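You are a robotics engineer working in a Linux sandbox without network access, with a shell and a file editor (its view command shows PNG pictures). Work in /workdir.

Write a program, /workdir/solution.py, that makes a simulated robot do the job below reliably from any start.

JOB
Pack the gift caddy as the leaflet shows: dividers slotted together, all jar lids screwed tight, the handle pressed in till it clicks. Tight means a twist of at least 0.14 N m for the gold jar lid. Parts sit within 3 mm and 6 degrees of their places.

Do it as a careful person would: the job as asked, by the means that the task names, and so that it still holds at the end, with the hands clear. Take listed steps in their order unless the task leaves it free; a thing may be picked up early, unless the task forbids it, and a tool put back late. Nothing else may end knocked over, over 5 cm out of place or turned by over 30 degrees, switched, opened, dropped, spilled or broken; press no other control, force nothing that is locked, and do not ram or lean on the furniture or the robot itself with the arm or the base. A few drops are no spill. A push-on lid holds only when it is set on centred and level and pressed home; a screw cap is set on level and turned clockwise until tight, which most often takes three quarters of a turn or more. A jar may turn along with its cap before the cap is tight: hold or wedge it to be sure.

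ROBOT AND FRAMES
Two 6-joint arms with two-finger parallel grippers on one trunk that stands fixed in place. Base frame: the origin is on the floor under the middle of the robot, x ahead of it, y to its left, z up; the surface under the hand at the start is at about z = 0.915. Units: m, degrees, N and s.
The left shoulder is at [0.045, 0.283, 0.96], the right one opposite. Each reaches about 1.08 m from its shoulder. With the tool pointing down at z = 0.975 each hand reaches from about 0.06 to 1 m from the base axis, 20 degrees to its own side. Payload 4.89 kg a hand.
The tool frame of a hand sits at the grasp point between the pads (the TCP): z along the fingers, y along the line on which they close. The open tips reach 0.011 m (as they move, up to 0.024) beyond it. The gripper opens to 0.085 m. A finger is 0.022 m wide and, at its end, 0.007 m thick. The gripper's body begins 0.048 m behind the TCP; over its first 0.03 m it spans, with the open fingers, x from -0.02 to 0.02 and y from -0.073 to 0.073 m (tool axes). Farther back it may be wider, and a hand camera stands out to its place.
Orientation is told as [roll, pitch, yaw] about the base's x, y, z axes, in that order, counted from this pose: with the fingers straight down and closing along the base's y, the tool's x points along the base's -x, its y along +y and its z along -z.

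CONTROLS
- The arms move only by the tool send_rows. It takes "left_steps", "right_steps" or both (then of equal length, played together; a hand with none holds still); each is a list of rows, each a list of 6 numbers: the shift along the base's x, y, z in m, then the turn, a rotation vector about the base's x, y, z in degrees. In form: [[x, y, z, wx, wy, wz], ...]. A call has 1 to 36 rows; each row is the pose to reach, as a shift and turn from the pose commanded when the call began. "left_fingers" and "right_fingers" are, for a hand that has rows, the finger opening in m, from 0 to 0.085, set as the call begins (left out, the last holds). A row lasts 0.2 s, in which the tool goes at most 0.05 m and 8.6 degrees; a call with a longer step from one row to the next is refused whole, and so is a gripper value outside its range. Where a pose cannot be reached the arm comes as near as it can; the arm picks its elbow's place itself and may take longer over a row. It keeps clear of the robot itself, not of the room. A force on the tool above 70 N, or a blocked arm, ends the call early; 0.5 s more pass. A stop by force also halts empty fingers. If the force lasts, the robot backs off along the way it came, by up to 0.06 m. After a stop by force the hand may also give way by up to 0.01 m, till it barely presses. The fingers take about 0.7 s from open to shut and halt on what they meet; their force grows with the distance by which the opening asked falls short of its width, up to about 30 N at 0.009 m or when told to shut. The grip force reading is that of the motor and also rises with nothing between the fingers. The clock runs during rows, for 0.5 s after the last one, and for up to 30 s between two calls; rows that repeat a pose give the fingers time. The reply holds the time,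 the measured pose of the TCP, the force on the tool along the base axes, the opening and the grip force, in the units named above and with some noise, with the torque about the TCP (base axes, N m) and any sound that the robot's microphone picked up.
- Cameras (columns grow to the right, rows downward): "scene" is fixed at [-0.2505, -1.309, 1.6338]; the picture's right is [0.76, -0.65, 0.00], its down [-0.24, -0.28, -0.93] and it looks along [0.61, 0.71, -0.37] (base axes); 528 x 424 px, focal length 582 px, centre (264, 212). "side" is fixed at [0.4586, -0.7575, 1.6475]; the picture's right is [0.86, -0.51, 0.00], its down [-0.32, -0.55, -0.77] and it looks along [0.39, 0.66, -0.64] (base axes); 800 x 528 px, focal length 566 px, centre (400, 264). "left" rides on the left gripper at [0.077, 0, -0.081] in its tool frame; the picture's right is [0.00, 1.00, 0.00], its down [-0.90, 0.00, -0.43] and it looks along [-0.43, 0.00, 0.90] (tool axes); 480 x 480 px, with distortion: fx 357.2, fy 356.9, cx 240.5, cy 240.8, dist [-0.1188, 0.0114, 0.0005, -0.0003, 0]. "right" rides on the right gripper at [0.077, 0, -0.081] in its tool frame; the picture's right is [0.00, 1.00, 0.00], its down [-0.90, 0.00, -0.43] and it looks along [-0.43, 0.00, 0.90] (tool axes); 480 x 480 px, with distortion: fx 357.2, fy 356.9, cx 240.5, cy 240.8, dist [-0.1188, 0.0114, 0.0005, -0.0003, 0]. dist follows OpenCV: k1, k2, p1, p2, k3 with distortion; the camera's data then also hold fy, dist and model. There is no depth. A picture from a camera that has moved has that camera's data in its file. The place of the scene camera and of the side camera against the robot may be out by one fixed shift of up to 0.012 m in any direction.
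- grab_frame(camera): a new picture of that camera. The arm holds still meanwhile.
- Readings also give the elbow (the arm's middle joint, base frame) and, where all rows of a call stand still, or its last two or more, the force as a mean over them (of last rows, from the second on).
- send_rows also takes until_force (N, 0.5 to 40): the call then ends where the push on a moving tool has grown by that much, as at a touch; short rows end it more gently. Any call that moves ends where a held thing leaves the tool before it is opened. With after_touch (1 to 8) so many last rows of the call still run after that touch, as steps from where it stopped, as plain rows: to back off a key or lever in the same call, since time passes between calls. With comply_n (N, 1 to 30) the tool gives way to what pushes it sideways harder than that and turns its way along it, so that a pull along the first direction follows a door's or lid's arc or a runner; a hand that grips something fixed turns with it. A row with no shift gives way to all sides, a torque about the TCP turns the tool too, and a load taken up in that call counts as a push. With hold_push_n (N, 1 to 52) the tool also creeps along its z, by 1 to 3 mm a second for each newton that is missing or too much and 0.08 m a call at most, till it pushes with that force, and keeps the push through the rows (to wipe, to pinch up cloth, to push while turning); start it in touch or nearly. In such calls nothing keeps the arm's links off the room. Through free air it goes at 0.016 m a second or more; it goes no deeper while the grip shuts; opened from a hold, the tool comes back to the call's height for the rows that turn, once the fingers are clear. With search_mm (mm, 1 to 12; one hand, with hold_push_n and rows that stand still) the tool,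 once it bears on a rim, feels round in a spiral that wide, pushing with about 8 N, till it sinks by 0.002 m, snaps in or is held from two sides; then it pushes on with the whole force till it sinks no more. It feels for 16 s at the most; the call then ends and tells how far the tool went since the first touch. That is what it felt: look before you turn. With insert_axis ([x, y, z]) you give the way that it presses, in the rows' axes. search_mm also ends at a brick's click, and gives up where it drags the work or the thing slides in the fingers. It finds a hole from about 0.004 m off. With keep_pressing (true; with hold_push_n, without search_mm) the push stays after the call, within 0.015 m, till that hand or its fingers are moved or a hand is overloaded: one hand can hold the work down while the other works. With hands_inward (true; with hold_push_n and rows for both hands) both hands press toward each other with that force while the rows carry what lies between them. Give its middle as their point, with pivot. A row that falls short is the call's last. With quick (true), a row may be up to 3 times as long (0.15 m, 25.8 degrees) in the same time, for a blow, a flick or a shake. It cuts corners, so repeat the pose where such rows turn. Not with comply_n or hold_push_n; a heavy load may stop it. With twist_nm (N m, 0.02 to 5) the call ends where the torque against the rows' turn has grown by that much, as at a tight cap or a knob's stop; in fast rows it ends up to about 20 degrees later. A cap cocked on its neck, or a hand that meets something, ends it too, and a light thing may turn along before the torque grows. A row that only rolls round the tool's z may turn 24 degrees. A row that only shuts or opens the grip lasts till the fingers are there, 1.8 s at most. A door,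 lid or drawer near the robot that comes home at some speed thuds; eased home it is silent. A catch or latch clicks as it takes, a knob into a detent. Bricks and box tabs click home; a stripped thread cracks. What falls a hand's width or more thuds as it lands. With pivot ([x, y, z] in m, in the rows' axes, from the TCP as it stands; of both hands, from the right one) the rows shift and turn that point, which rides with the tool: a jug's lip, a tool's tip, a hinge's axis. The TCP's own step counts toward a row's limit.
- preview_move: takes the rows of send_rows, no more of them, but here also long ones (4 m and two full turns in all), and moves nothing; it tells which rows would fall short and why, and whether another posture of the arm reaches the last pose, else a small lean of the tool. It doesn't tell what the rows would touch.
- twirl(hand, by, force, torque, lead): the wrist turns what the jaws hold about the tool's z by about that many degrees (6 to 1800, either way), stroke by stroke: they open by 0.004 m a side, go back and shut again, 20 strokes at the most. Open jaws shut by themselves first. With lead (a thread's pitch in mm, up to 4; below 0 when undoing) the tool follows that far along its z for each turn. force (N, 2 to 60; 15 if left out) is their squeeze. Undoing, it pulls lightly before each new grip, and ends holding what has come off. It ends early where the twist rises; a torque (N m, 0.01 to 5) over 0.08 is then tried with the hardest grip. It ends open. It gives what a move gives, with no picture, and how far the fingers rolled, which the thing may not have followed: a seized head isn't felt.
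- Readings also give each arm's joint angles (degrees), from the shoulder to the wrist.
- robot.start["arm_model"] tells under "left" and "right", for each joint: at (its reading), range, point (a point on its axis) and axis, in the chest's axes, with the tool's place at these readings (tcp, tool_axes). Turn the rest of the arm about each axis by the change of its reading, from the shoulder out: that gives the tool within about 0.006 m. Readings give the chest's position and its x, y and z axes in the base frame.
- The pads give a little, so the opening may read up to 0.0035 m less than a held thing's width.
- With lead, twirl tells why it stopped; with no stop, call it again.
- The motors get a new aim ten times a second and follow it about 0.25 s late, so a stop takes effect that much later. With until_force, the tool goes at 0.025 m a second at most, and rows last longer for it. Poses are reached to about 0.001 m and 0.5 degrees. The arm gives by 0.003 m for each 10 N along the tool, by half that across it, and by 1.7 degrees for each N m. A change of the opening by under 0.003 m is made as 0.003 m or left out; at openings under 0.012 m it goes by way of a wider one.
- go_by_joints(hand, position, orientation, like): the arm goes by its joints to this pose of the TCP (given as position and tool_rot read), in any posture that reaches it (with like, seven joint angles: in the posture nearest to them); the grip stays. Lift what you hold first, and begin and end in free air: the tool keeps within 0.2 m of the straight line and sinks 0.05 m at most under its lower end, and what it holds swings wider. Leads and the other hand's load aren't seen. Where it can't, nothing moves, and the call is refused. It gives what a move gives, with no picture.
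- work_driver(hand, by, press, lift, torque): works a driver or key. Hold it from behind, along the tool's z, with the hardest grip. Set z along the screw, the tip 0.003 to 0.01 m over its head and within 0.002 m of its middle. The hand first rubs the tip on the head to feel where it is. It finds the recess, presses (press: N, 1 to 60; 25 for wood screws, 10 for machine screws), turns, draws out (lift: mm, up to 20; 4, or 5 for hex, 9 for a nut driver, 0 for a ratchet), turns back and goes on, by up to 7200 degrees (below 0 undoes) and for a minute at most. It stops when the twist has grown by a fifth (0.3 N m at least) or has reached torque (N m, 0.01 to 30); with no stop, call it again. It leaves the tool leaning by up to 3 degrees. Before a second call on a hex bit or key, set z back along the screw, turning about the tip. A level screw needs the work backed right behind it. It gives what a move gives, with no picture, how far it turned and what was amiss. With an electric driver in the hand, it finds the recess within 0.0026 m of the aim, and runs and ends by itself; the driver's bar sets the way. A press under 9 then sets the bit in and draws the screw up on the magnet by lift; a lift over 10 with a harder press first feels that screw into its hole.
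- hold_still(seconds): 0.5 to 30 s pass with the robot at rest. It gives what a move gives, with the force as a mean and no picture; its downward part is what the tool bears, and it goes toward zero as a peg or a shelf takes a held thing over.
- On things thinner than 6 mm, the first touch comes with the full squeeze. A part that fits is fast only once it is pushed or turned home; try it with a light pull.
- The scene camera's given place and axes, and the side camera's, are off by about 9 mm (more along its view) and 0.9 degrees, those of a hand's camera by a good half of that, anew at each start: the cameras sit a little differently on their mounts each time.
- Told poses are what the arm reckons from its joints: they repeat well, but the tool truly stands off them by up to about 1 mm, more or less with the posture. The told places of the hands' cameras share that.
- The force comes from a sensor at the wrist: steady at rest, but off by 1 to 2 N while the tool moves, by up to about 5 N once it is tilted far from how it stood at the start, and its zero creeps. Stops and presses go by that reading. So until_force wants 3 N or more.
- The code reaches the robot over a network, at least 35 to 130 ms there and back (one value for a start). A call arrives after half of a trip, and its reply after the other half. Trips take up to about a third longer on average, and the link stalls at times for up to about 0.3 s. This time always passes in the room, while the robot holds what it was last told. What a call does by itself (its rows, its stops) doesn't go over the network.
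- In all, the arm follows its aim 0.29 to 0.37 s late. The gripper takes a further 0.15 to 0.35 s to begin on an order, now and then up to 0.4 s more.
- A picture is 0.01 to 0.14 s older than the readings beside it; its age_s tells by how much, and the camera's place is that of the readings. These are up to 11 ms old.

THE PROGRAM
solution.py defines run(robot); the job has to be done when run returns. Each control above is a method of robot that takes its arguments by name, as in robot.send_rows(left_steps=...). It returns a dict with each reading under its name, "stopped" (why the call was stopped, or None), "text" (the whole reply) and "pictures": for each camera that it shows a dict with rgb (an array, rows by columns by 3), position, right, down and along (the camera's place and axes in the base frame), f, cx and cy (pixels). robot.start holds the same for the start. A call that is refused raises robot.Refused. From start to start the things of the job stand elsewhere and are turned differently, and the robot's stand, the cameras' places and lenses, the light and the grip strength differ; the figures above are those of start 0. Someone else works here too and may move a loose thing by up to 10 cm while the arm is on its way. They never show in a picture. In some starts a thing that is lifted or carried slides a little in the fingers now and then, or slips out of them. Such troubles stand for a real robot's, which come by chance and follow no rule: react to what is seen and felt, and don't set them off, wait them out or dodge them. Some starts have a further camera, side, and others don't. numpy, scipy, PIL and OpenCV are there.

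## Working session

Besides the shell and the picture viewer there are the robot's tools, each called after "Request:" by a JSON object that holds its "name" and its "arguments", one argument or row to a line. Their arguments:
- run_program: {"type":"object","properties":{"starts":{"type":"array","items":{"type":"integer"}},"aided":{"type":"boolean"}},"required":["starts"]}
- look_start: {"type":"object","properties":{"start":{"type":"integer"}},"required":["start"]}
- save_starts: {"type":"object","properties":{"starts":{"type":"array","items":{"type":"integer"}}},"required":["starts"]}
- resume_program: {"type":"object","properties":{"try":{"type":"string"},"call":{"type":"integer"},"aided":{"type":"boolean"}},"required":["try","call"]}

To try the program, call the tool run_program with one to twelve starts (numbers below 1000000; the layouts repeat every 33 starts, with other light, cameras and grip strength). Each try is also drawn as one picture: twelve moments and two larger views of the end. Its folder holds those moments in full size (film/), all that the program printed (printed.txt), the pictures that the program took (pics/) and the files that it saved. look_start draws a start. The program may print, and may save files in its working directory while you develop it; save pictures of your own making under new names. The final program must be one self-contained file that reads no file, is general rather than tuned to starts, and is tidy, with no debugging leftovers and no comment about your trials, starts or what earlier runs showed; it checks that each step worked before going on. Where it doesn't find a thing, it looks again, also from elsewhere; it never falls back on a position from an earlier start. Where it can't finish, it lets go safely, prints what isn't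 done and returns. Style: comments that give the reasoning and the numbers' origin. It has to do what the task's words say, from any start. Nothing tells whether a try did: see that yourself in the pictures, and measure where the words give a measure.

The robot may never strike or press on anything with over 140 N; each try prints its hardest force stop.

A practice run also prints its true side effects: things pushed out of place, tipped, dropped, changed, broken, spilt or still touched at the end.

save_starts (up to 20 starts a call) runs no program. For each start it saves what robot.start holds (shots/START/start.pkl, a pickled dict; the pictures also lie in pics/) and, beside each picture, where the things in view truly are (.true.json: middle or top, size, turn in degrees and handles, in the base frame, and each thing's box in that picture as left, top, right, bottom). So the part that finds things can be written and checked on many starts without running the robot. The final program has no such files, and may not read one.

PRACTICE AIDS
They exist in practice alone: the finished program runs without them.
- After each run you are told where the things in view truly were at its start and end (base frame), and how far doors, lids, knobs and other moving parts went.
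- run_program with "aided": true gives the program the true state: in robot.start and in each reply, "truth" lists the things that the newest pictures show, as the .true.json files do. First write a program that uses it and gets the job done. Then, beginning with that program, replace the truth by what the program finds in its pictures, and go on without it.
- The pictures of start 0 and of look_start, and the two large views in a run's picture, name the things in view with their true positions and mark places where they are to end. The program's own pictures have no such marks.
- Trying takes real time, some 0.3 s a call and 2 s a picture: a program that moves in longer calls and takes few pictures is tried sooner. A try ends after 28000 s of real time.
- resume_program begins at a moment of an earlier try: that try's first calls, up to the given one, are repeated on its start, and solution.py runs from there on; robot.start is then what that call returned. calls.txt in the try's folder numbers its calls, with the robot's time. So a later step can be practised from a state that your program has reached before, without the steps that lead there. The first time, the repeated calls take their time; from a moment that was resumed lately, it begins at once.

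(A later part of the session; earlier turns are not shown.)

View /workdir/tmp/a.png

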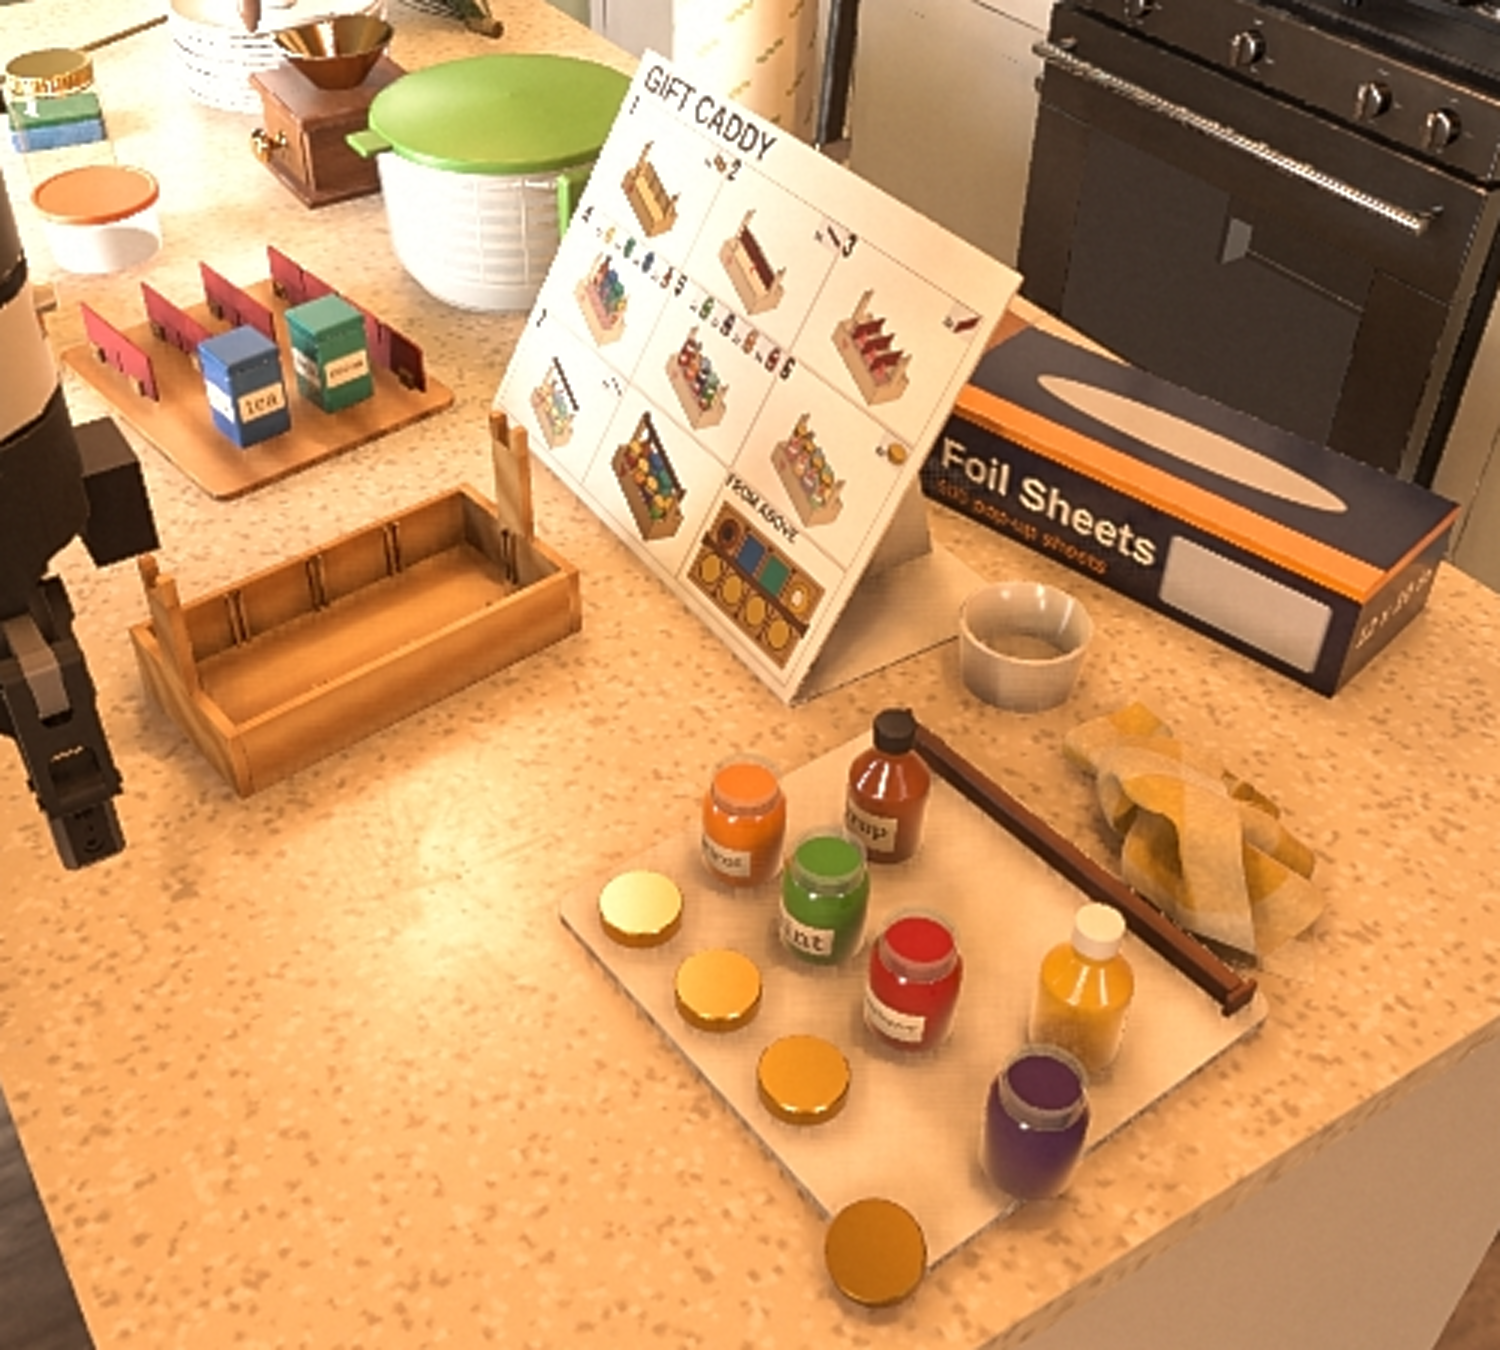

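```bash
cd /workdir; python3 -c "
import pickle,json,cv2,numpy as np
ims=[]
for s in range(33):
    st=pickle.load(open(f'shots/{s}/start.pkl','rb'))
    im=st['pictures']['side']['rgb'][:,:,::-1].copy()
    cv2.putText(im,str(s),(10,30),0,1,(0,255,255),2)
    ims.append(im)
    print(s,im.shape,st['pictures']['side']['position'],st['pictures']['scene']['position'],st['pictures']['scene']['rgb'].shape,st['pictures']['left']['f'],st['pictures']['left']['dist'])
ims+= [ims[0]*0]*3
for k in range(6):
    g=[cv2.resize(i,(800,528)) for i in ims[k*6:k*6+6]]
    cv2.imwrite(f'tmp/side{k}.png',np.vstack([np.hstack(g[0:2]),np.hstack(g[2:4]),np.hstack(g[4:6])]))
"
```

```text
0 (528, 800, 3) [ 0.4586 -0.7575  1.6475] [-0.2505 -1.309   1.6338] (424, 528, 3) 357.2 [-0.1188  0.0114  0.0005 -0.0003  0.    ]
1 (528, 800, 3) [0.3154 0.837  2.1922] [0.0993 0.8466 1.4016] (424, 528, 3) 357.2 [-0.1188  0.0114  0.0005 -0.0003  0.    ]
2 (528, 800, 3) [ 0.1834 -0.4193  2.0223] [0.1392 1.0488 1.3667] (424, 528, 3) 357.2 [-0.1188  0.0114  0.0005 -0.0003  0.    ]
3 (528, 800, 3) [ 0.4486 -0.5396  1.8996] [0.3677 0.9763 1.4774] (424, 528, 3) 357.2 [-0.1188  0.0114  0.0005 -0.0003  0.    ]
4 (528, 800, 3) [0.1347 0.9143 2.1238] [0.1525 1.0152 1.2975] (424, 528, 3) 357.2 [-0.1188  0.0114  0.0005 -0.0003  0.    ]
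5 (528, 800, 3) [0.2962 0.4232 1.9364] [0.4424 0.9207 1.4538] (424, 528, 3) 357.2 [-0.1188  0.0114  0.0005 -0.0003  0.    ]
6 (528, 800, 3) [0.239  1.0484 2.0215] [0.5028 1.1072 1.3271] (424, 528, 3) 357.2 [-0.1188  0.0114  0.0005 -0.0003  0.    ]
7 (528, 800, 3) [0.3122 0.9262 2.1081] [0.4403 1.019  1.3812] (424, 528, 3) 357.2 [-0.1188  0.0114  0.0005 -0.0003  0.    ]
8 (528, 800, 3) [0.2828 0.8593 2.0899] [0.3171 0.8818 1.4492] (424, 528, 3) 357.2 [-0.1188  0.0114  0.0005 -0.0003  0.    ]
9 (528, 800, 3) [ 0.6003 -1.1063  1.8091] [0.4579 1.0391 1.3282] (424, 528, 3) 357.2 [-0.1188  0.0114  0.0005 -0.0003  0.    ]
10 (528, 800, 3) [0.2922 0.5891 1.9394] [0.1814 0.9335 1.4362] (424, 528, 3) 357.2 [-0.1188  0.0114  0.0005 -0.0003  0.    ]
11 (528, 800, 3) [0.4389 0.8565 1.8537] [0.0549 0.9628 1.3198] (424, 528, 3) 357.2 [-0.1188  0.0114  0.0005 -0.0003  0.    ]
12 (528, 800, 3) [ 0.3669 -0.8539  1.7613] [-0.2053  1.1865  1.5655] (424, 528, 3) 357.2 [-0.1188  0.0114  0.0005 -0.0003  0.    ]
13 (528, 800, 3) [0.0942 0.787  2.1025] [ 0.0847 -0.8769  1.3066] (424, 528, 3) 357.2 [-0.1188  0.0114  0.0005 -0.0003  0.    ]
14 (528, 800, 3) [0.0967 1.1868 2.2911] [0.3488 0.9425 1.2981] (424, 528, 3) 357.2 [-0.1188  0.0114  0.0005 -0.0003  0.    ]
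15 (528, 800, 3) [0.0955 0.7732 2.1113] [0.3752 0.9455 1.4523] (424, 528, 3) 357.2 [-0.1188  0.0114  0.0005 -0.0003  0.    ]
16 (528, 800, 3) [0.2933 0.8758 2.1484] [0.3815 0.972  1.4773] (424, 528, 3) 357.2 [-0.1188  0.0114  0.0005 -0.0003  0.    ]
17 (528, 800, 3) [0.2946 1.1167 1.997 ] [0.1481 0.9762 1.3546] (424, 528, 3) 357.2 [-0.1188  0.0114  0.0005 -0.0003  0.    ]
18 (528, 800, 3) [0.3467 0.7008 1.8926] [0.1605 1.3098 1.5082] (424, 528, 3) 357.2 [-0.1188  0.0114  0.0005 -0.0003  0.    ]
19 (528, 800, 3) [ 1.1229 -0.7683  1.681 ] [0.4617 0.9495 1.3847] (424, 528, 3) 357.2 [-0.1188  0.0114  0.0005 -0.0003  0.    ]
20 (528, 800, 3) [ 0.3788 -0.5066  1.8659] [0.3859 1.4204 1.4049] (424, 528, 3) 357.2 [-0.1188  0.0114  0.0005 -0.0003  0.    ]
21 (528, 800, 3) [ 0.4633 -0.6631  1.7701] [0.3193 0.9679 1.3644] (424, 528, 3) 357.2 [-0.1188  0.0114  0.0005 -0.0003  0.    ]
22 (528, 800, 3) [ 0.345  -0.386   1.9232] [0.3438 0.9625 1.4757] (424, 528, 3) 357.2 [-0.1188  0.0114  0.0005 -0.0003  0.    ]
23 (528, 800, 3) [0.1928 1.0894 2.0259] [-0.2203  1.1744  1.401 ] (424, 528, 3) 357.2 [-0.1188  0.0114  0.0005 -0.0003  0.    ]
24 (528, 800, 3) [0.4403 0.7968 1.9098] [0.4089 1.154  1.2793] (424, 528, 3) 357.2 [-0.1188  0.0114  0.0005 -0.0003  0.    ]
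25 (528, 800, 3) [0.2813 1.2028 1.8453] [-0.0141  0.8232  1.3268] (424, 528, 3) 357.2 [-0.1188  0.0114  0.0005 -0.0003  0.    ]
26 (528, 800, 3) [0.3038 0.8305 2.2227] [0.2292 0.9433 1.5133] (424, 528, 3) 357.2 [-0.1188  0.0114  0.0005 -0.0003  0.    ]
27 (528, 800, 3) [ 0.2874 -0.8795  1.761 ] [0.4067 0.9302 1.48  ] (424, 528, 3) 357.2 [-0.1188  0.0114  0.0005 -0.0003  0.    ]
28 (528, 800, 3) [ 0.4546 -0.526   1.9267] [0.1718 0.9626 1.3389] (424, 528, 3) 357.2 [-0.1188  0.0114  0.0005 -0.0003  0.    ]
29 (528, 800, 3) [0.3446 0.9652 1.8281] [-0.0802  1.3778  1.373 ] (424, 528, 3) 357.2 [-0.1188  0.0114  0.0005 -0.0003  0.    ]
30 (528, 800, 3) [0.2874 0.609  1.9061] [0.4765 1.0418 1.4073] (424, 528, 3) 357.2 [-0.1188  0.0114  0.0005 -0.0003  0.    ]
31 (528, 800, 3) [ 0.3368 -0.6163  1.8905] [-0.1909 -1.0545  1.4018] (424, 528, 3) 357.2 [-0.1188  0.0114  0.0005 -0.0003  0.    ]
32 (528, 800, 3) [0.2379 0.8826 2.1275] [0.341  0.9365 1.5145] (424, 528, 3) 357.2 [-0.1188  0.0114  0.0005 -0.0003  0.    ]
```

View /workdir/tmp/side0.png

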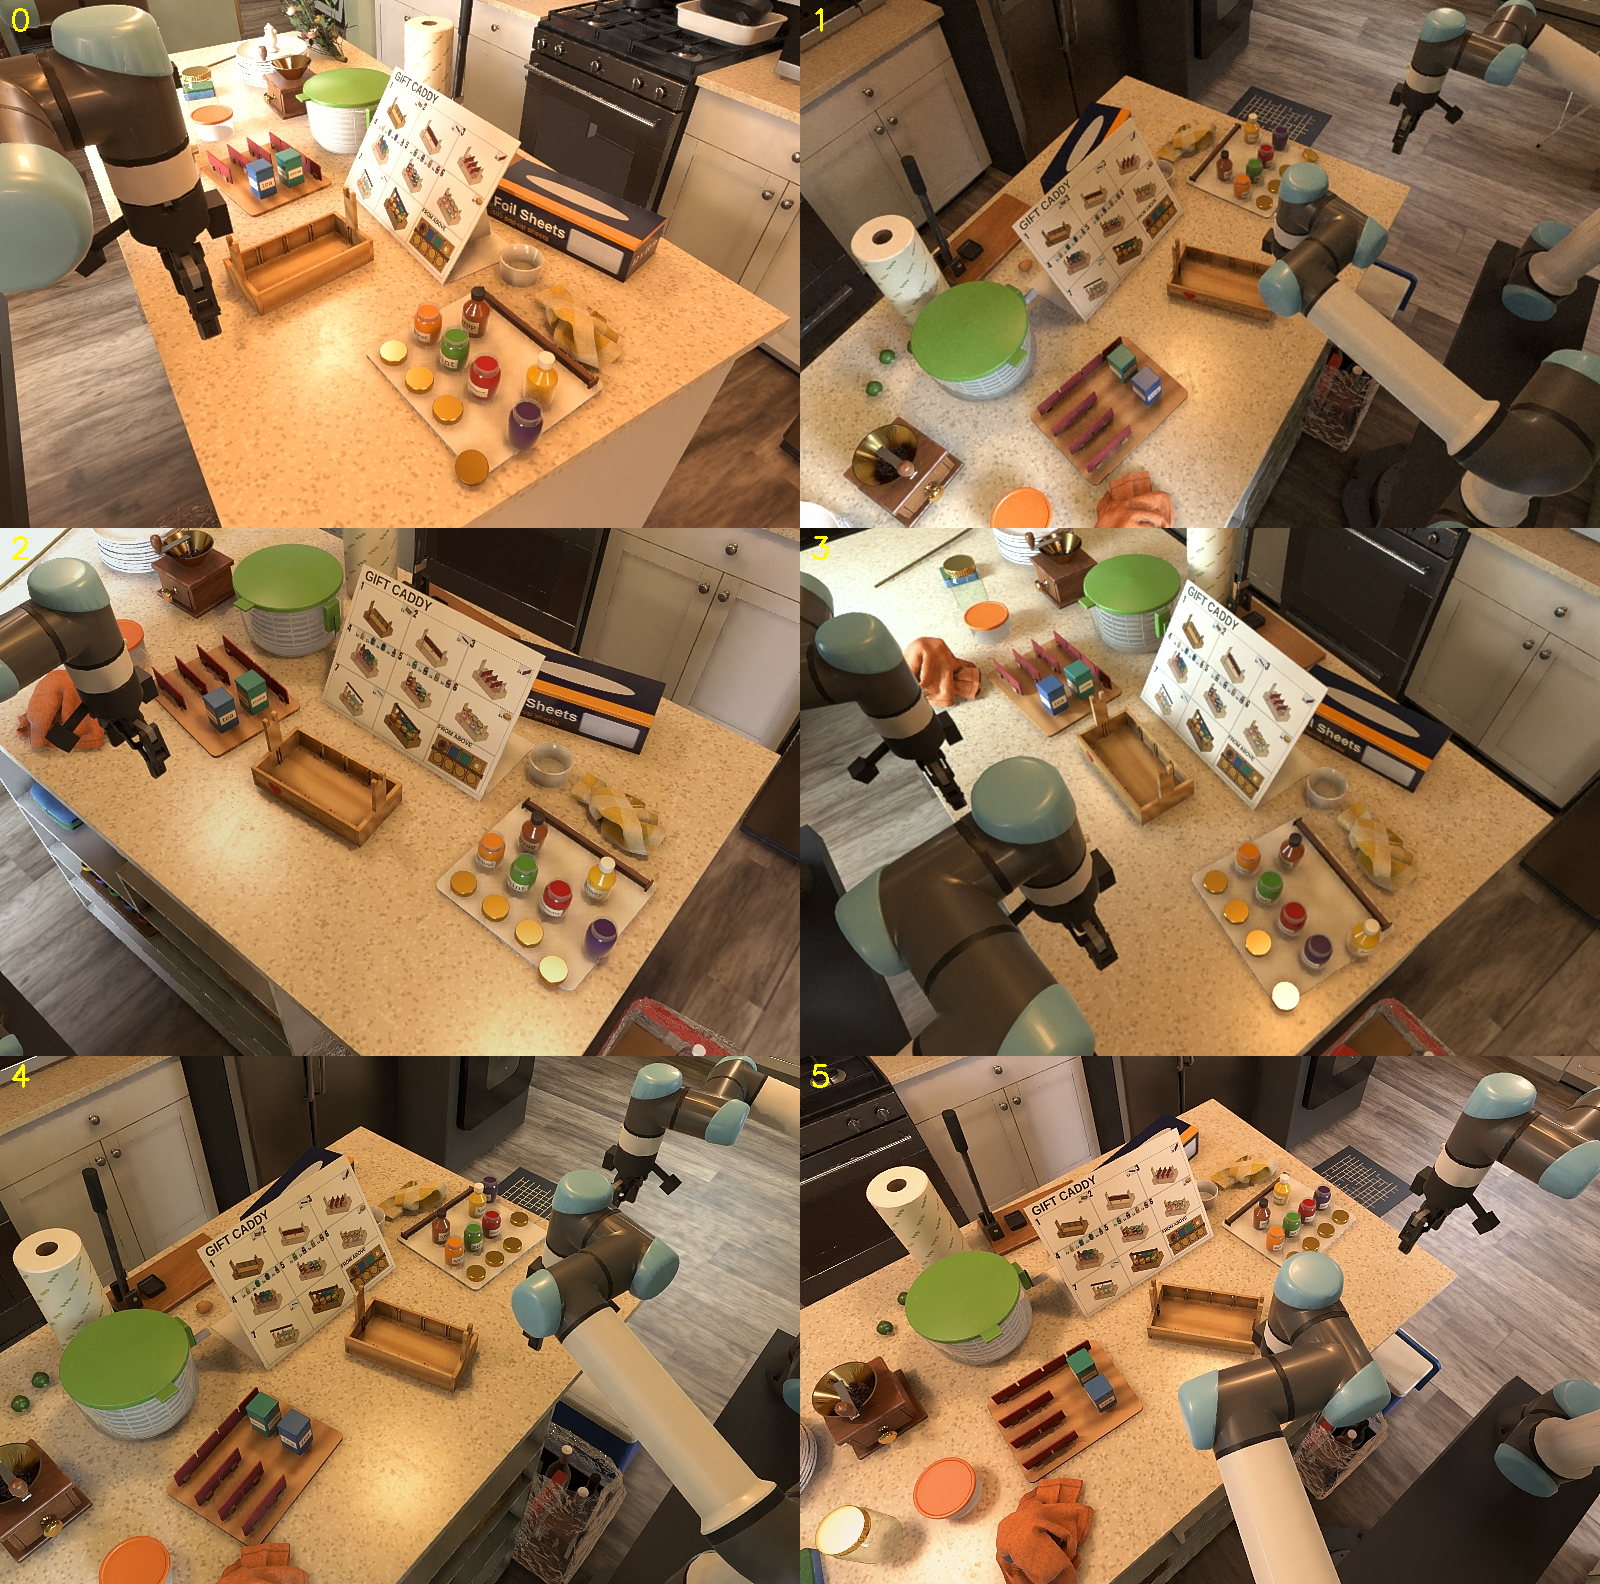

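View /workdir/tmp/side1.png

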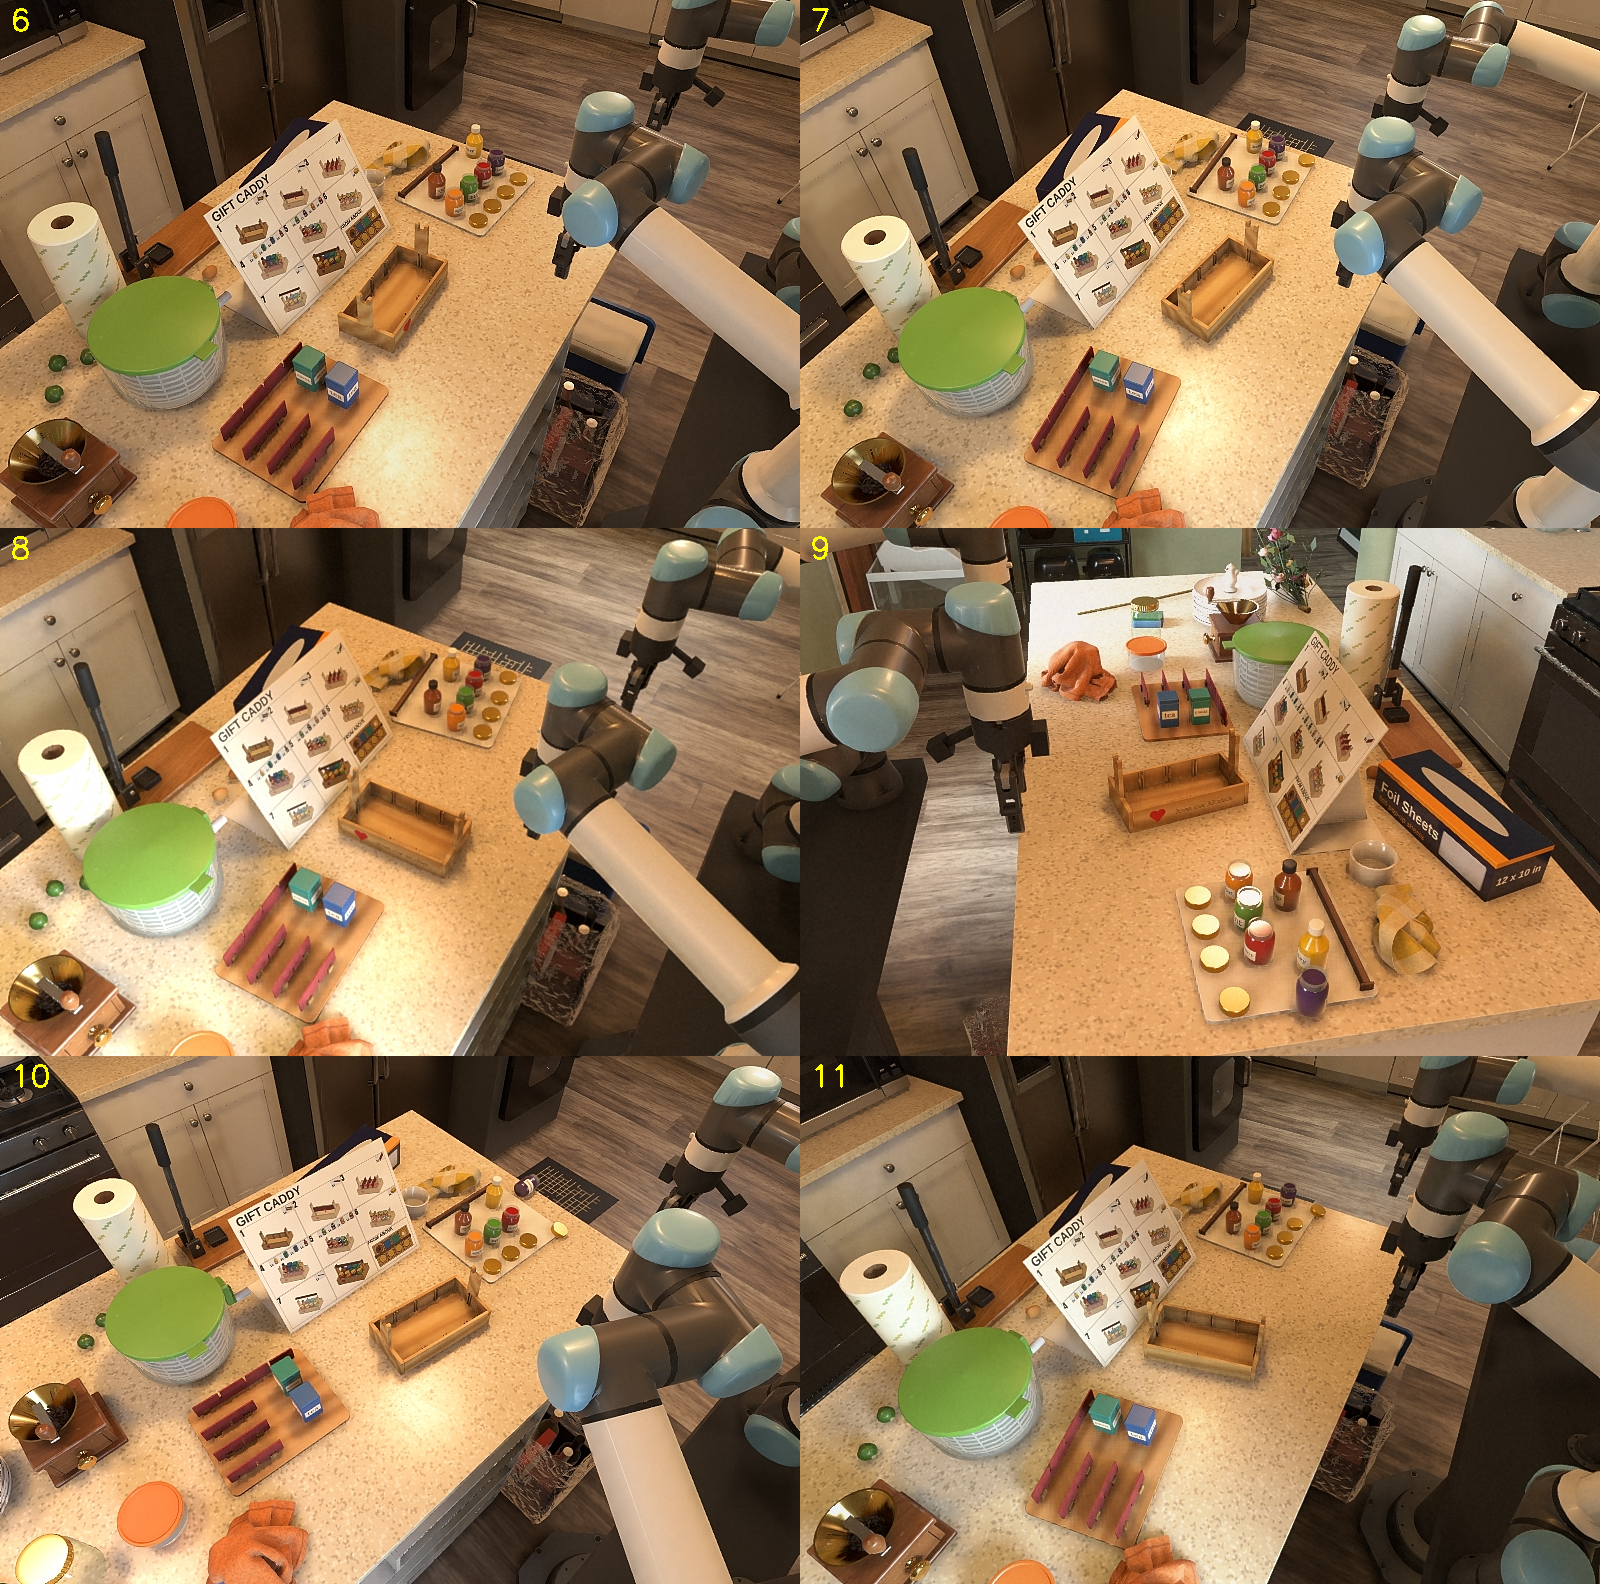

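```bash
cd /workdir; cat > tmp/tab.py <<'E'
import pickle,json,cv2,numpy as np
names=set()
for s in range(33):
    st=pickle.load(open(f'shots/{s}/start.pkl','rb'))
    th={}
    for c in st['pictures']:
        for t in json.load(open(f'shots/{s}/pics/000_{c}.true.json'))['things']:
            th[(t['name'],tuple(t['centre']))]=t
            names.add(t['name'])
    def g(n): return [t for k,t in sorted(th.items()) if n in k[0]]
    def f(n): return ' '.join(f"({t['centre'][0]:.3f},{t['centre'][1]:.3f},{t['centre'][2]:.3f} y{t['yaw']:.0f} t{t['tilt']})" for t in g(n))
    print(s,len(th),'cad',f('caddy'),'blue',f('blueb'),'honey',f('honey'),'long',f('long'),'apr',f('apri'), 'nl',len(g('lid')), [ (k[0],t['tilt']) for k,t in th.items() if t['tilt']])
print(names)
E
python3 tmp/tab.py
```

```text
0 16 cad (0.733,0.084,0.983 y-172 t0) blue (0.850,-0.443,0.957 y177 t0) honey (0.917,-0.400,0.970 y97 t0) long (0.884,0.473,0.945 y-81 t0) apr (0.841,-0.206,0.957 y-85 t0) nl 3 []
1 16 cad (0.718,0.072,0.983 y-166 t0) blue (0.830,-0.447,0.957 y-27 t0) honey (0.915,-0.429,0.970 y-117 t0) long (0.863,0.456,0.945 y-102 t0) apr (0.832,-0.220,0.957 y-90 t0) nl 3 []
2 16 cad (0.771,0.237,0.983 y-86 t0) blue (0.814,-0.327,0.957 y96 t0) honey (0.904,-0.275,0.970 y-93 t0) long (0.905,0.575,0.945 y-98 t0) apr (0.838,-0.095,0.957 y-93 t0) nl 3 []
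3 16 cad (0.806,0.137,0.983 y-91 t0) blue (0.821,-0.405,0.957 y-96 t0) honey (0.900,-0.439,0.970 y-10 t0) long (0.887,0.490,0.945 y-85 t0) apr (0.844,-0.196,0.957 y-96 t0) nl 3 []
4 16 cad (0.747,0.168,0.983 y15 t0) blue (0.925,-0.360,0.957 y171 t0) honey (0.911,-0.290,0.970 y-94 t0) long (0.879,0.593,0.945 y-81 t0) apr (0.847,-0.111,0.957 y-94 t0) nl 3 []
5 16 cad (0.750,0.012,0.983 y40 t0) blue (0.837,-0.494,0.957 y-83 t0) honey (0.923,-0.420,0.970 y-173 t0) long (0.874,0.387,0.945 y-93 t0) apr (0.813,-0.285,0.957 y-83 t0) nl 3 []
6 16 cad (0.796,0.184,0.983 y-87 t0) blue (0.821,-0.362,0.957 y-93 t0) honey (0.908,-0.404,0.970 y161 t0) long (0.873,0.533,0.945 y-89 t0) apr (0.833,-0.152,0.957 y-93 t0) nl 3 []
7 16 cad (0.753,0.081,0.983 y82 t0) blue (0.851,-0.427,0.957 y-86 t0) honey (0.921,-0.427,0.970 y-119 t0) long (0.881,0.493,0.945 y-82 t0) apr (0.837,-0.218,0.957 y-86 t0) nl 3 []
8 16 cad (0.756,0.091,0.983 y-176 t0) blue (0.858,-0.468,0.957 y-81 t0) honey (0.928,-0.421,0.970 y-81 t0) long (0.877,0.422,0.945 y-85 t0) apr (0.824,-0.261,0.957 y-81 t0) nl 3 []
9 16 cad (0.759,0.107,0.983 y13 t0) blue (0.876,-0.447,0.957 y98 t0) honey (0.901,-0.373,0.970 y-89 t0) long (0.910,0.488,0.945 y-89 t0) apr (0.820,-0.200,0.957 y-89 t0) nl 3 []
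10 16 cad (0.742,0.074,0.983 y83 t0) blue (0.905,-0.473,0.939 y-179 t90) honey (0.929,-0.352,0.970 y3 t0) long (0.896,0.483,0.945 y-94 t0) apr (0.839,-0.175,0.957 y-91 t0) nl 3 [('blueberry jam jar', 90)]
11 16 cad (0.773,0.247,0.983 y15 t0) blue (0.822,-0.348,0.957 y174 t0) honey (0.913,-0.311,0.970 y47 t0) long (0.887,0.609,0.945 y-79 t0) apr (0.832,-0.120,0.957 y-90 t0) nl 3 []
12 16 cad (0.779,0.195,0.983 y-62 t0) blue (0.849,-0.336,0.957 y-89 t0) honey (0.931,-0.293,0.970 y20 t0) long (0.901,0.597,0.945 y-84 t0) apr (0.810,-0.100,0.957 y-81 t0) nl 3 []
13 16 cad (0.737,-0.040,0.983 y10 t0) blue (0.820,-0.507,0.957 y-98 t0) honey (0.914,-0.513,0.970 y-4 t0) long (0.904,0.381,0.945 y-88 t0) apr (0.848,-0.298,0.957 y-98 t0) nl 3 []
14 16 cad (0.743,0.028,0.983 y162 t0) blue (0.827,-0.528,0.957 y-95 t0) honey (0.906,-0.500,0.970 y-95 t0) long (0.871,0.380,0.945 y-93 t0) apr (0.845,-0.319,0.957 y-95 t0) nl 3 []
15 16 cad (0.842,0.109,0.983 y-94 t0) blue (0.927,-0.404,0.957 y70 t0) honey (0.916,-0.483,0.970 y70 t0) long (0.902,0.425,0.945 y-90 t0) apr (0.842,-0.241,0.957 y-91 t0) nl 3 []
16 16 cad (0.765,0.089,0.983 y-32 t0) blue (0.842,-0.431,0.957 y139 t0) honey (0.913,-0.386,0.970 y-90 t0) long (0.872,0.465,0.945 y-98 t0) apr (0.837,-0.210,0.957 y-90 t0) nl 3 []
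17 16 cad (0.799,0.205,0.983 y113 t0) blue (0.872,-0.361,0.957 y108 t0) honey (0.908,-0.295,0.970 y-90 t0) long (0.872,0.557,0.945 y-92 t0) apr (0.832,-0.120,0.957 y-90 t0) nl 3 []
18 16 cad (0.801,0.087,0.983 y-109 t0) blue (0.934,-0.487,0.938 y-176 t90) honey (0.849,-0.397,0.970 y16 t0) long (0.868,0.460,0.945 y-98 t0) apr (0.822,-0.196,0.957 y-83 t0) nl 3 [('blueberry jam jar', 90)]
19 16 cad (0.751,0.002,0.983 y141 t0) blue (0.852,-0.537,0.938 y-173 t90) honey (0.923,-0.445,0.970 y-9 t0) long (0.877,0.403,0.945 y-101 t0) apr (0.839,-0.230,0.957 y-88 t0) nl 3 [('blueberry jam jar', 90)]
20 16 cad (0.825,0.190,0.983 y-90 t0) blue (0.820,-0.411,0.957 y118 t0) honey (0.896,-0.344,0.970 y-92 t0) long (0.872,0.530,0.945 y-92 t0) apr (0.827,-0.166,0.957 y-92 t0) nl 3 []
21 16 cad (0.776,0.077,0.983 y35 t0) blue (0.823,-0.407,0.957 y-93 t0) honey (0.900,-0.376,0.970 y-93 t0) long (0.907,0.476,0.945 y-95 t0) apr (0.833,-0.197,0.957 y-93 t0) nl 3 []
22 16 cad (0.726,0.125,0.983 y-154 t0) blue (0.850,-0.390,0.957 y-88 t0) honey (0.925,-0.353,0.970 y-88 t0) long (0.894,0.470,0.945 y-91 t0) apr (0.844,-0.181,0.957 y-88 t0) nl 3 []
23 16 cad (0.741,0.144,0.983 y92 t0) blue (0.853,-0.401,0.957 y25 t0) honey (0.922,-0.377,0.970 y-88 t0) long (0.869,0.513,0.945 y-96 t0) apr (0.837,-0.176,0.957 y-91 t0) nl 3 []
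24 16 cad (0.768,0.180,0.983 y-169 t0) blue (0.843,-0.334,0.957 y-91 t0) honey (0.908,-0.361,0.970 y112 t0) long (0.870,0.559,0.945 y-92 t0) apr (0.846,-0.124,0.957 y-91 t0) nl 3 []
25 16 cad (0.729,0.102,0.983 y-130 t0) blue (0.839,-0.439,0.957 y-92 t0) honey (0.927,-0.448,0.970 y-80 t0) long (0.915,0.485,0.945 y-91 t0) apr (0.845,-0.230,0.957 y-92 t0) nl 3 []
26 16 cad (0.790,0.193,0.983 y-178 t0) blue (0.859,-0.382,0.957 y10 t0) honey (0.928,-0.370,0.970 y-156 t0) long (0.875,0.535,0.945 y-94 t0) apr (0.821,-0.140,0.957 y-82 t0) nl 3 []
27 16 cad (0.838,0.076,0.983 y-90 t0) blue (0.833,-0.513,0.957 y-88 t0) honey (0.907,-0.475,0.970 y-88 t0) long (0.885,0.387,0.945 y-85 t0) apr (0.824,-0.303,0.957 y-88 t0) nl 3 []
28 16 cad (0.819,0.175,0.983 y-91 t0) blue (0.828,-0.421,0.957 y-88 t0) honey (0.903,-0.383,0.970 y-88 t0) long (0.903,0.483,0.945 y-92 t0) apr (0.821,-0.211,0.957 y-88 t0) nl 3 []
29 16 cad (0.734,0.317,0.983 y160 t0) blue (0.832,-0.230,0.957 y-90 t0) honey (0.903,-0.215,0.970 y128 t0) long (0.914,0.683,0.945 y-91 t0) apr (0.832,-0.020,0.957 y-90 t0) nl 3 []
30 16 cad (0.726,0.079,0.983 y22 t0) blue (0.843,-0.427,0.957 y-87 t0) honey (0.917,-0.388,0.970 y-87 t0) long (0.903,0.476,0.945 y-98 t0) apr (0.832,-0.217,0.957 y-87 t0) nl 3 []
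31 16 cad (0.731,-0.025,0.983 y-10 t0) blue (0.905,-0.588,0.938 y4 t90) honey (0.931,-0.459,0.970 y-86 t0) long (0.880,0.367,0.945 y-85 t0) apr (0.842,-0.290,0.957 y-86 t0) nl 3 [('blueberry jam jar', 90)]
32 16 cad (0.745,0.093,0.983 y-6 t0) blue (0.835,-0.487,0.957 y-135 t0) honey (0.905,-0.432,0.970 y-87 t0) long (0.881,0.457,0.945 y-81 t0) apr (0.819,-0.262,0.957 y-87 t0) nl 3 []
{'honey bottle', 'apricot jam jar', 'blue tea tin', 'pine gift caddy', 'maple syrup bottle', 'teal cocoa tin', 'gold jar lid', 'short card divider', 'strawberry jam jar', 'mint jelly jar', 'long card divider', 'blueberry jam jar'}
```

View /workdir/tmp/side2.png

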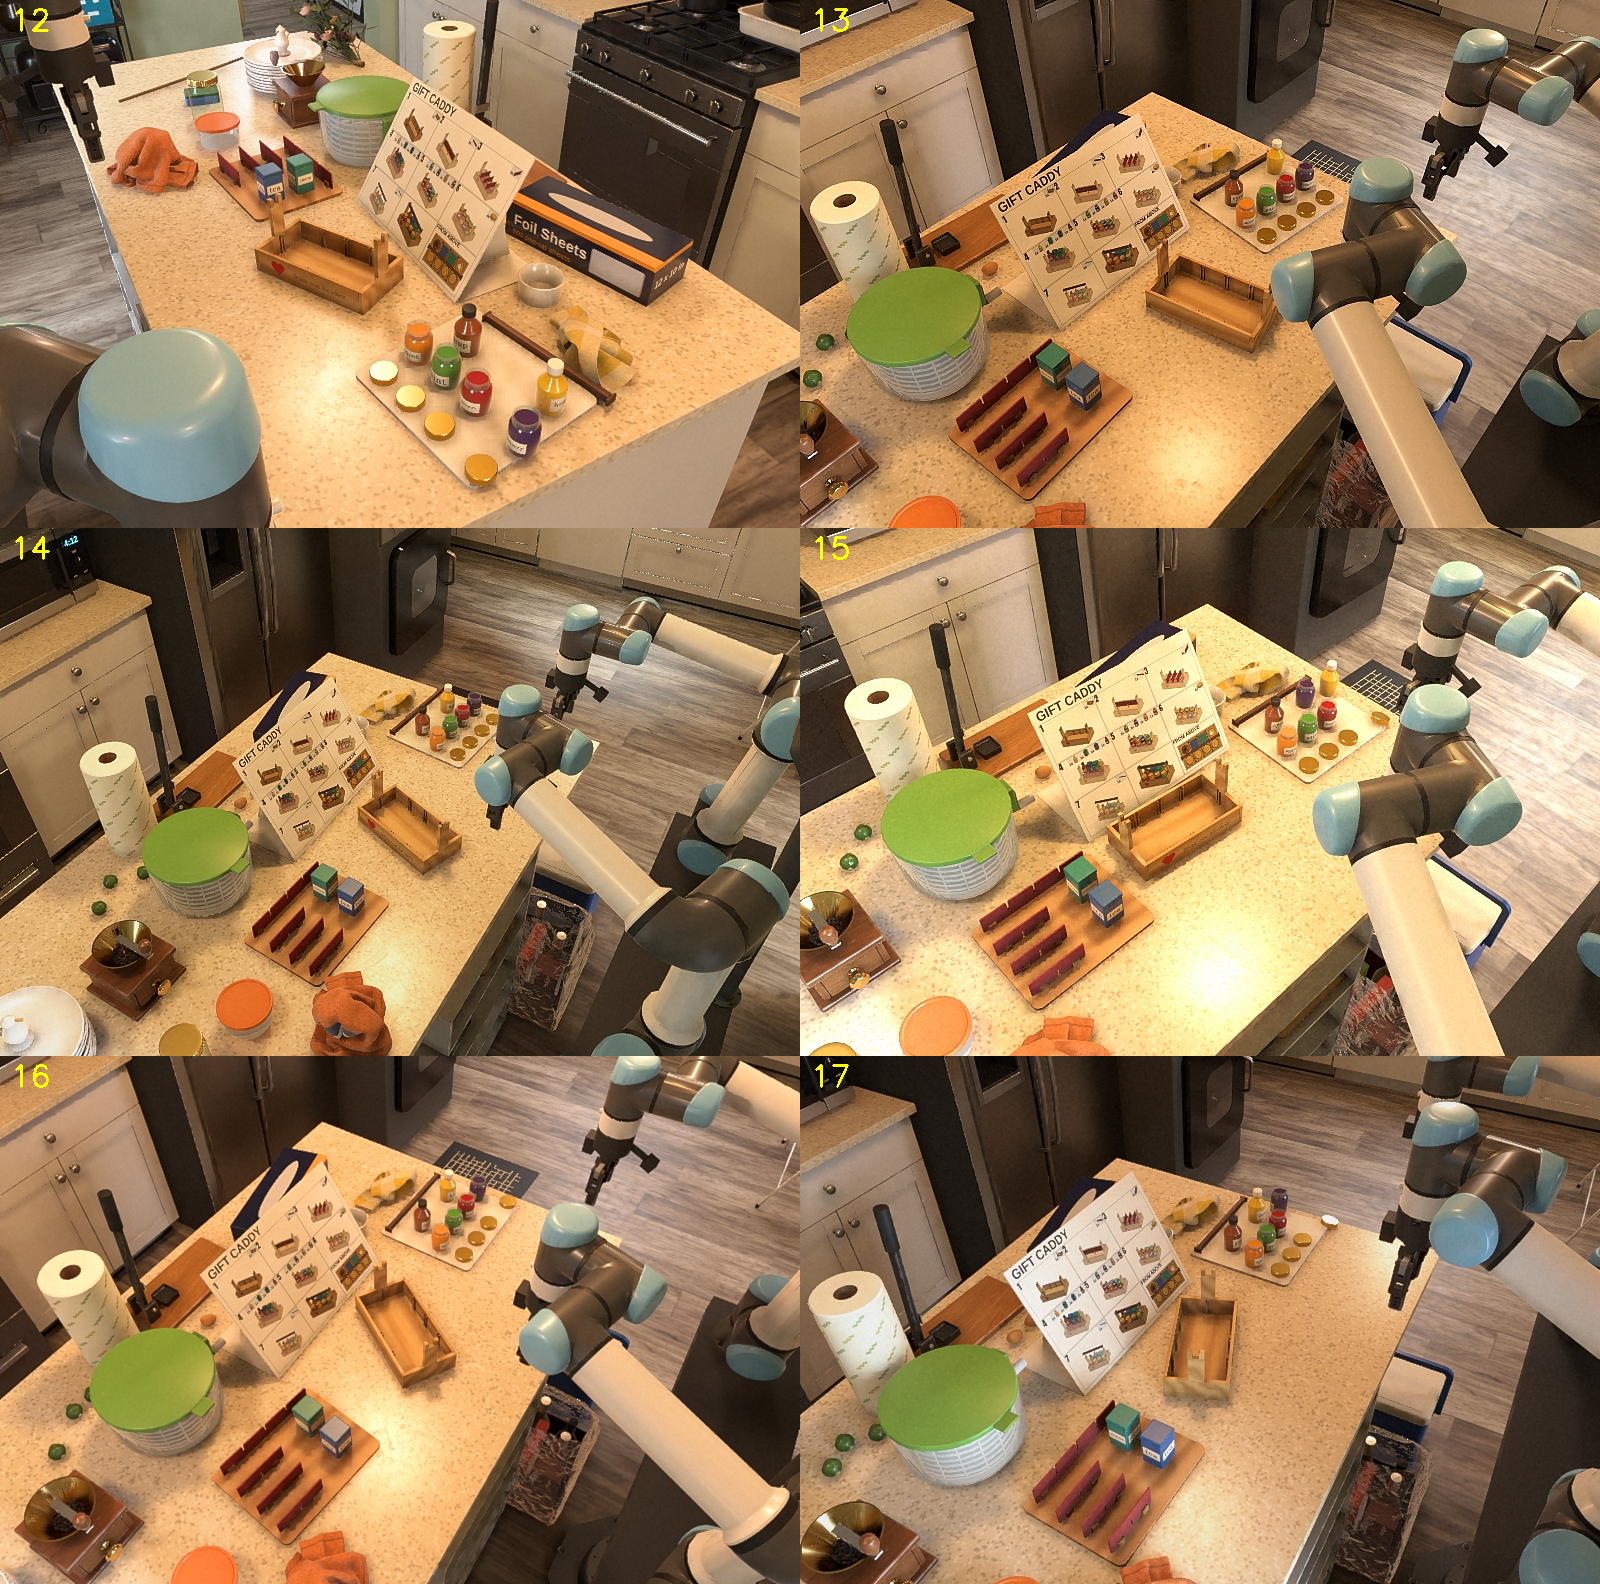

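Request:
{"name": "look_start", "arguments": {
  "start": 10
}}

```text
t: 0.0
left_position: [0.3723, 0.109, 1.2587]
left_tool_rot: [0.0, 0.0, 0.0]
left_wrist_force: [0.0, 0.0, 0.0]
left_ft_torque: [0.0, 0.0, 0.0]
left_width: 0.0851
left_gripper_force: 0.1
left_joint angles: [27.2, -7.2, 0.0, 79.5, 72.3, 90.0, 27.2]
left_elbow: [0.0089, 0.4381, 1.3821]
right_position: [0.4755, -0.2965, 1.2236]
right_tool_rot: [0.0, 0.0, 0.0]
right_wrist_force: [0.0, 0.0, 0.0]
right_ft_torque: [0.0, 0.0, 0.0]
right_width: 0.0851
right_gripper_force: 0.1
right_joint angles: [-1.5, -9.5, 0.0, 86.7, 77.2, 90.0, -1.4]
right_elbow: [-0.0101, -0.4108, 1.3788]
chest position: [0.0001, -0.0001, 0.96]
chest axes: [[1.0, 0.0, 0.0], [0.0, 1.0, 0.0], [0.0, 0.0, 1.0]]
pictures: runs/003_start10/pics/000_scene.png, runs/003_start10/pics/000_right.png, runs/003_start10/pics/000_left.png, runs/003_start10/pics/000_side.png
```

```bash
cd /workdir; cat > tmp/geo.py <<'E'
import pickle,numpy as np
st=pickle.load(open('shots/0/start.pkl','rb'))
def ray(p,u,v): 
    d=p['along']+p['right']*(u-p['cx'])/p['f']+p['down']*(v-p['cy'])/p['f']; return p['position'],d/np.linalg.norm(d)
def onz(p,u,v,z):
    o,d=ray(p,u,v); return o+d*(z-o[2])/d[2]
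s=st['pictures']['side']
print(onz(s,445,284,.915),onz(s,345,187,.915))
for x in (1.03,1.05,1.07):
  for uv in ((520,141),(395,67)):
    o,d=ray(s,*uv); print(o+d*(x-o[0])/d[0])
print('handle',onz(s,484,294,.935),onz(s,594,381,.935))
print('lid',onz(s,471,466,.937),onz(s,448,408,.937))
E
python3 tmp/geo.py; ls runs
```

```text
[ 0.94825766 -0.09703162  0.915     ] [0.93642176 0.31683371 0.915     ]
[ 1.03       -0.15787285  1.22634611]
[1.03       0.23412593 1.216391  ]
[ 1.05       -0.13688485  1.21160499]
[1.05       0.26883458 1.20130143]
[ 1.07       -0.11589685  1.19686386]
[1.07       0.30354322 1.18621186]
handle [ 0.98152567 -0.17459806  0.935     ] [ 1.00913744 -0.42417789  0.935     ]
lid [ 0.75494027 -0.44587222  0.937     ] [ 0.7813553 -0.3509259  0.937    ]
003_start10
```

```bash
mkdir -p /workdir/dev; cd /workdir; cat > dev/x_base.py <<'E'
import numpy as np, cv2, pickle, os, time
from scipy.spatial.transform import Rotation as Rot
R0=np.diag([-1.,1,-1])
def rpy(r,p,y): return Rot.from_euler('xyz',[r,p,y],degrees=True).as_matrix()@R0
def Rz(a): return Rot.from_euler('z',a,degrees=True).as_matrix()
class B:
    def __init__(s,robot):
        s.r=robot; s.last=robot.start; s.cmd={}; s.n=0
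        for h in('left','right'): s.sync(h)
    def pose(s,h): return np.array(s.last[h+'_position']),rpy(*s.last[h+'_tool_rot'])
    def sync(s,h): s.cmd[h]=s.pose(h)
    def rows(s,h,p,R,v=0.045,w=8.):
        p0,Ra=s.cmd[h]; d=np.array(p)-p0; rv=Rot.from_matrix(R@Ra.T).as_rotvec(degrees=True)
        n=int(max(1,np.ceil(np.linalg.norm(d)/v),np.ceil(np.linalg.norm(rv)/w)))
        return [list(np.r_[d,rv]*(i+1)/n) for i in range(n)]
    def go(s,h,p,R=None,v=0.045,w=8.,f=None,hold=1,quiet=False,**k):
        if R is None: R=s.cmd[h][1]
        while True:
            rows=s.rows(h,p,R,v,w); done=len(rows)+hold<=36
            rows=rows+[rows[-1]]*hold if done else rows[:30]
            a={h+'_steps':[[float(x) for x in r] for r in rows]}
            if f is not None: a[h+'_fingers']=f
            s.last=s.r.send_rows(**a,**k)
            p0,Ra=s.cmd[h]
            s.cmd[h]=(p0+rows[-1][:3],Rot.from_rotvec(rows[-1][3:],degrees=True).as_matrix()@Ra)
            if s.last['stopped']: s.sync(h); break
            if done: break
        if not quiet: s.show(h,p)
        return s.last
    def show(s,h,p=None):
        L=s.last
        print(h,'t',L['t'],'want',None if p is None else np.round(p,4),'pos',L[h+'_position'],L[h+'_tool_rot'],'F',L[h+'_wrist_force'],'T',L[h+'_ft_torque'],'w',L[h+'_width'],L[h+'_gripper_force'],'stop',L['stopped'],list(L.get('pictures',{})))
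    def pic(s,cam,name=None):
        r=s.r.grab_frame(camera=cam); s.n+=1
        pickle.dump(r,open(f'v_{name or s.n}.pkl','wb'))
        return r
    def look(s,h,target,dist,yaw=0,pitch=0,name=None):
        R=Rz(yaw)@rpy(0,pitch,0)
        al=R@np.array([-0.43,0,0.903]); c=np.array(target)-al*dist
        s.go(h,c-R@np.array([0.077,0,-0.081]),R)
        return s.pic(h,name)
E
cat > dev/x1.py <<'E'
def run(robot):
    print(os.getcwd(), os.path.exists('/workdir/dev'), [m for m in dir(robot) if not m.startswith('_')])
    b=B(robot)
    T={t['name']:t for t in robot.start['truth']}
    print(robot.start['truth'])
    b.go('left',[0.6,0.2,1.25],rpy(0,0,0))
    print(b.last['text'])
    r=b.look('left',[1.0,0.11,1.05],0.36,0,-35,'leaf0'); print(r['text'], r.keys())
    for i,y in enumerate((0.24,0.11,-0.02)):
        for j,(x,z) in enumerate(((1.04,1.12),(0.98,1.0))):
            b.look('left',[x,y,z],0.2,0,-30,f'leaf{i}{j}')
    b.go('left',[0.65,0.2,1.25],rpy(0,0,0))
    c=T['pine gift caddy']['centre']
    b.look('left',[c[0],c[1],0.95],0.32,0,25,'cad0')
    b.look('left',[c[0],c[1],0.95],0.28,90,0,'cad1')
    b.look('left',[c[0],c[1],0.95],0.28,0,0,'cad2')
    b.look('left',[c[0],c[1],0.95],0.28,-90,0,'cad3')
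    b.go('left',[0.65,0.4,1.25],rpy(0,0,0))
    b.look('left',[0.79,0.48,0.95],0.3,0,0,'div0')
    b.look('left',[0.79,0.48,0.95],0.3,0,20,'div1')
    b.look('left',[0.72,0.52,0.95],0.2,0,-20,'div2')
    b.look('left',[0.86,0.48,0.95],0.25,0,-15,'div3')
    b.look('right',[0.86,-0.33,0.95],0.33,0,0,'tray0')
    b.look('right',[0.86,-0.33,0.95],0.33,0,15,'tray1')
    b.look('right',[0.98,-0.2,0.93],0.2,0,-10,'tray2')
    b.look('right',[0.80,-0.42,0.95],0.22,0,-10,'tray3')
E
cat dev/x_base.py dev/x1.py > solution.py
```

```text
(no output)
```

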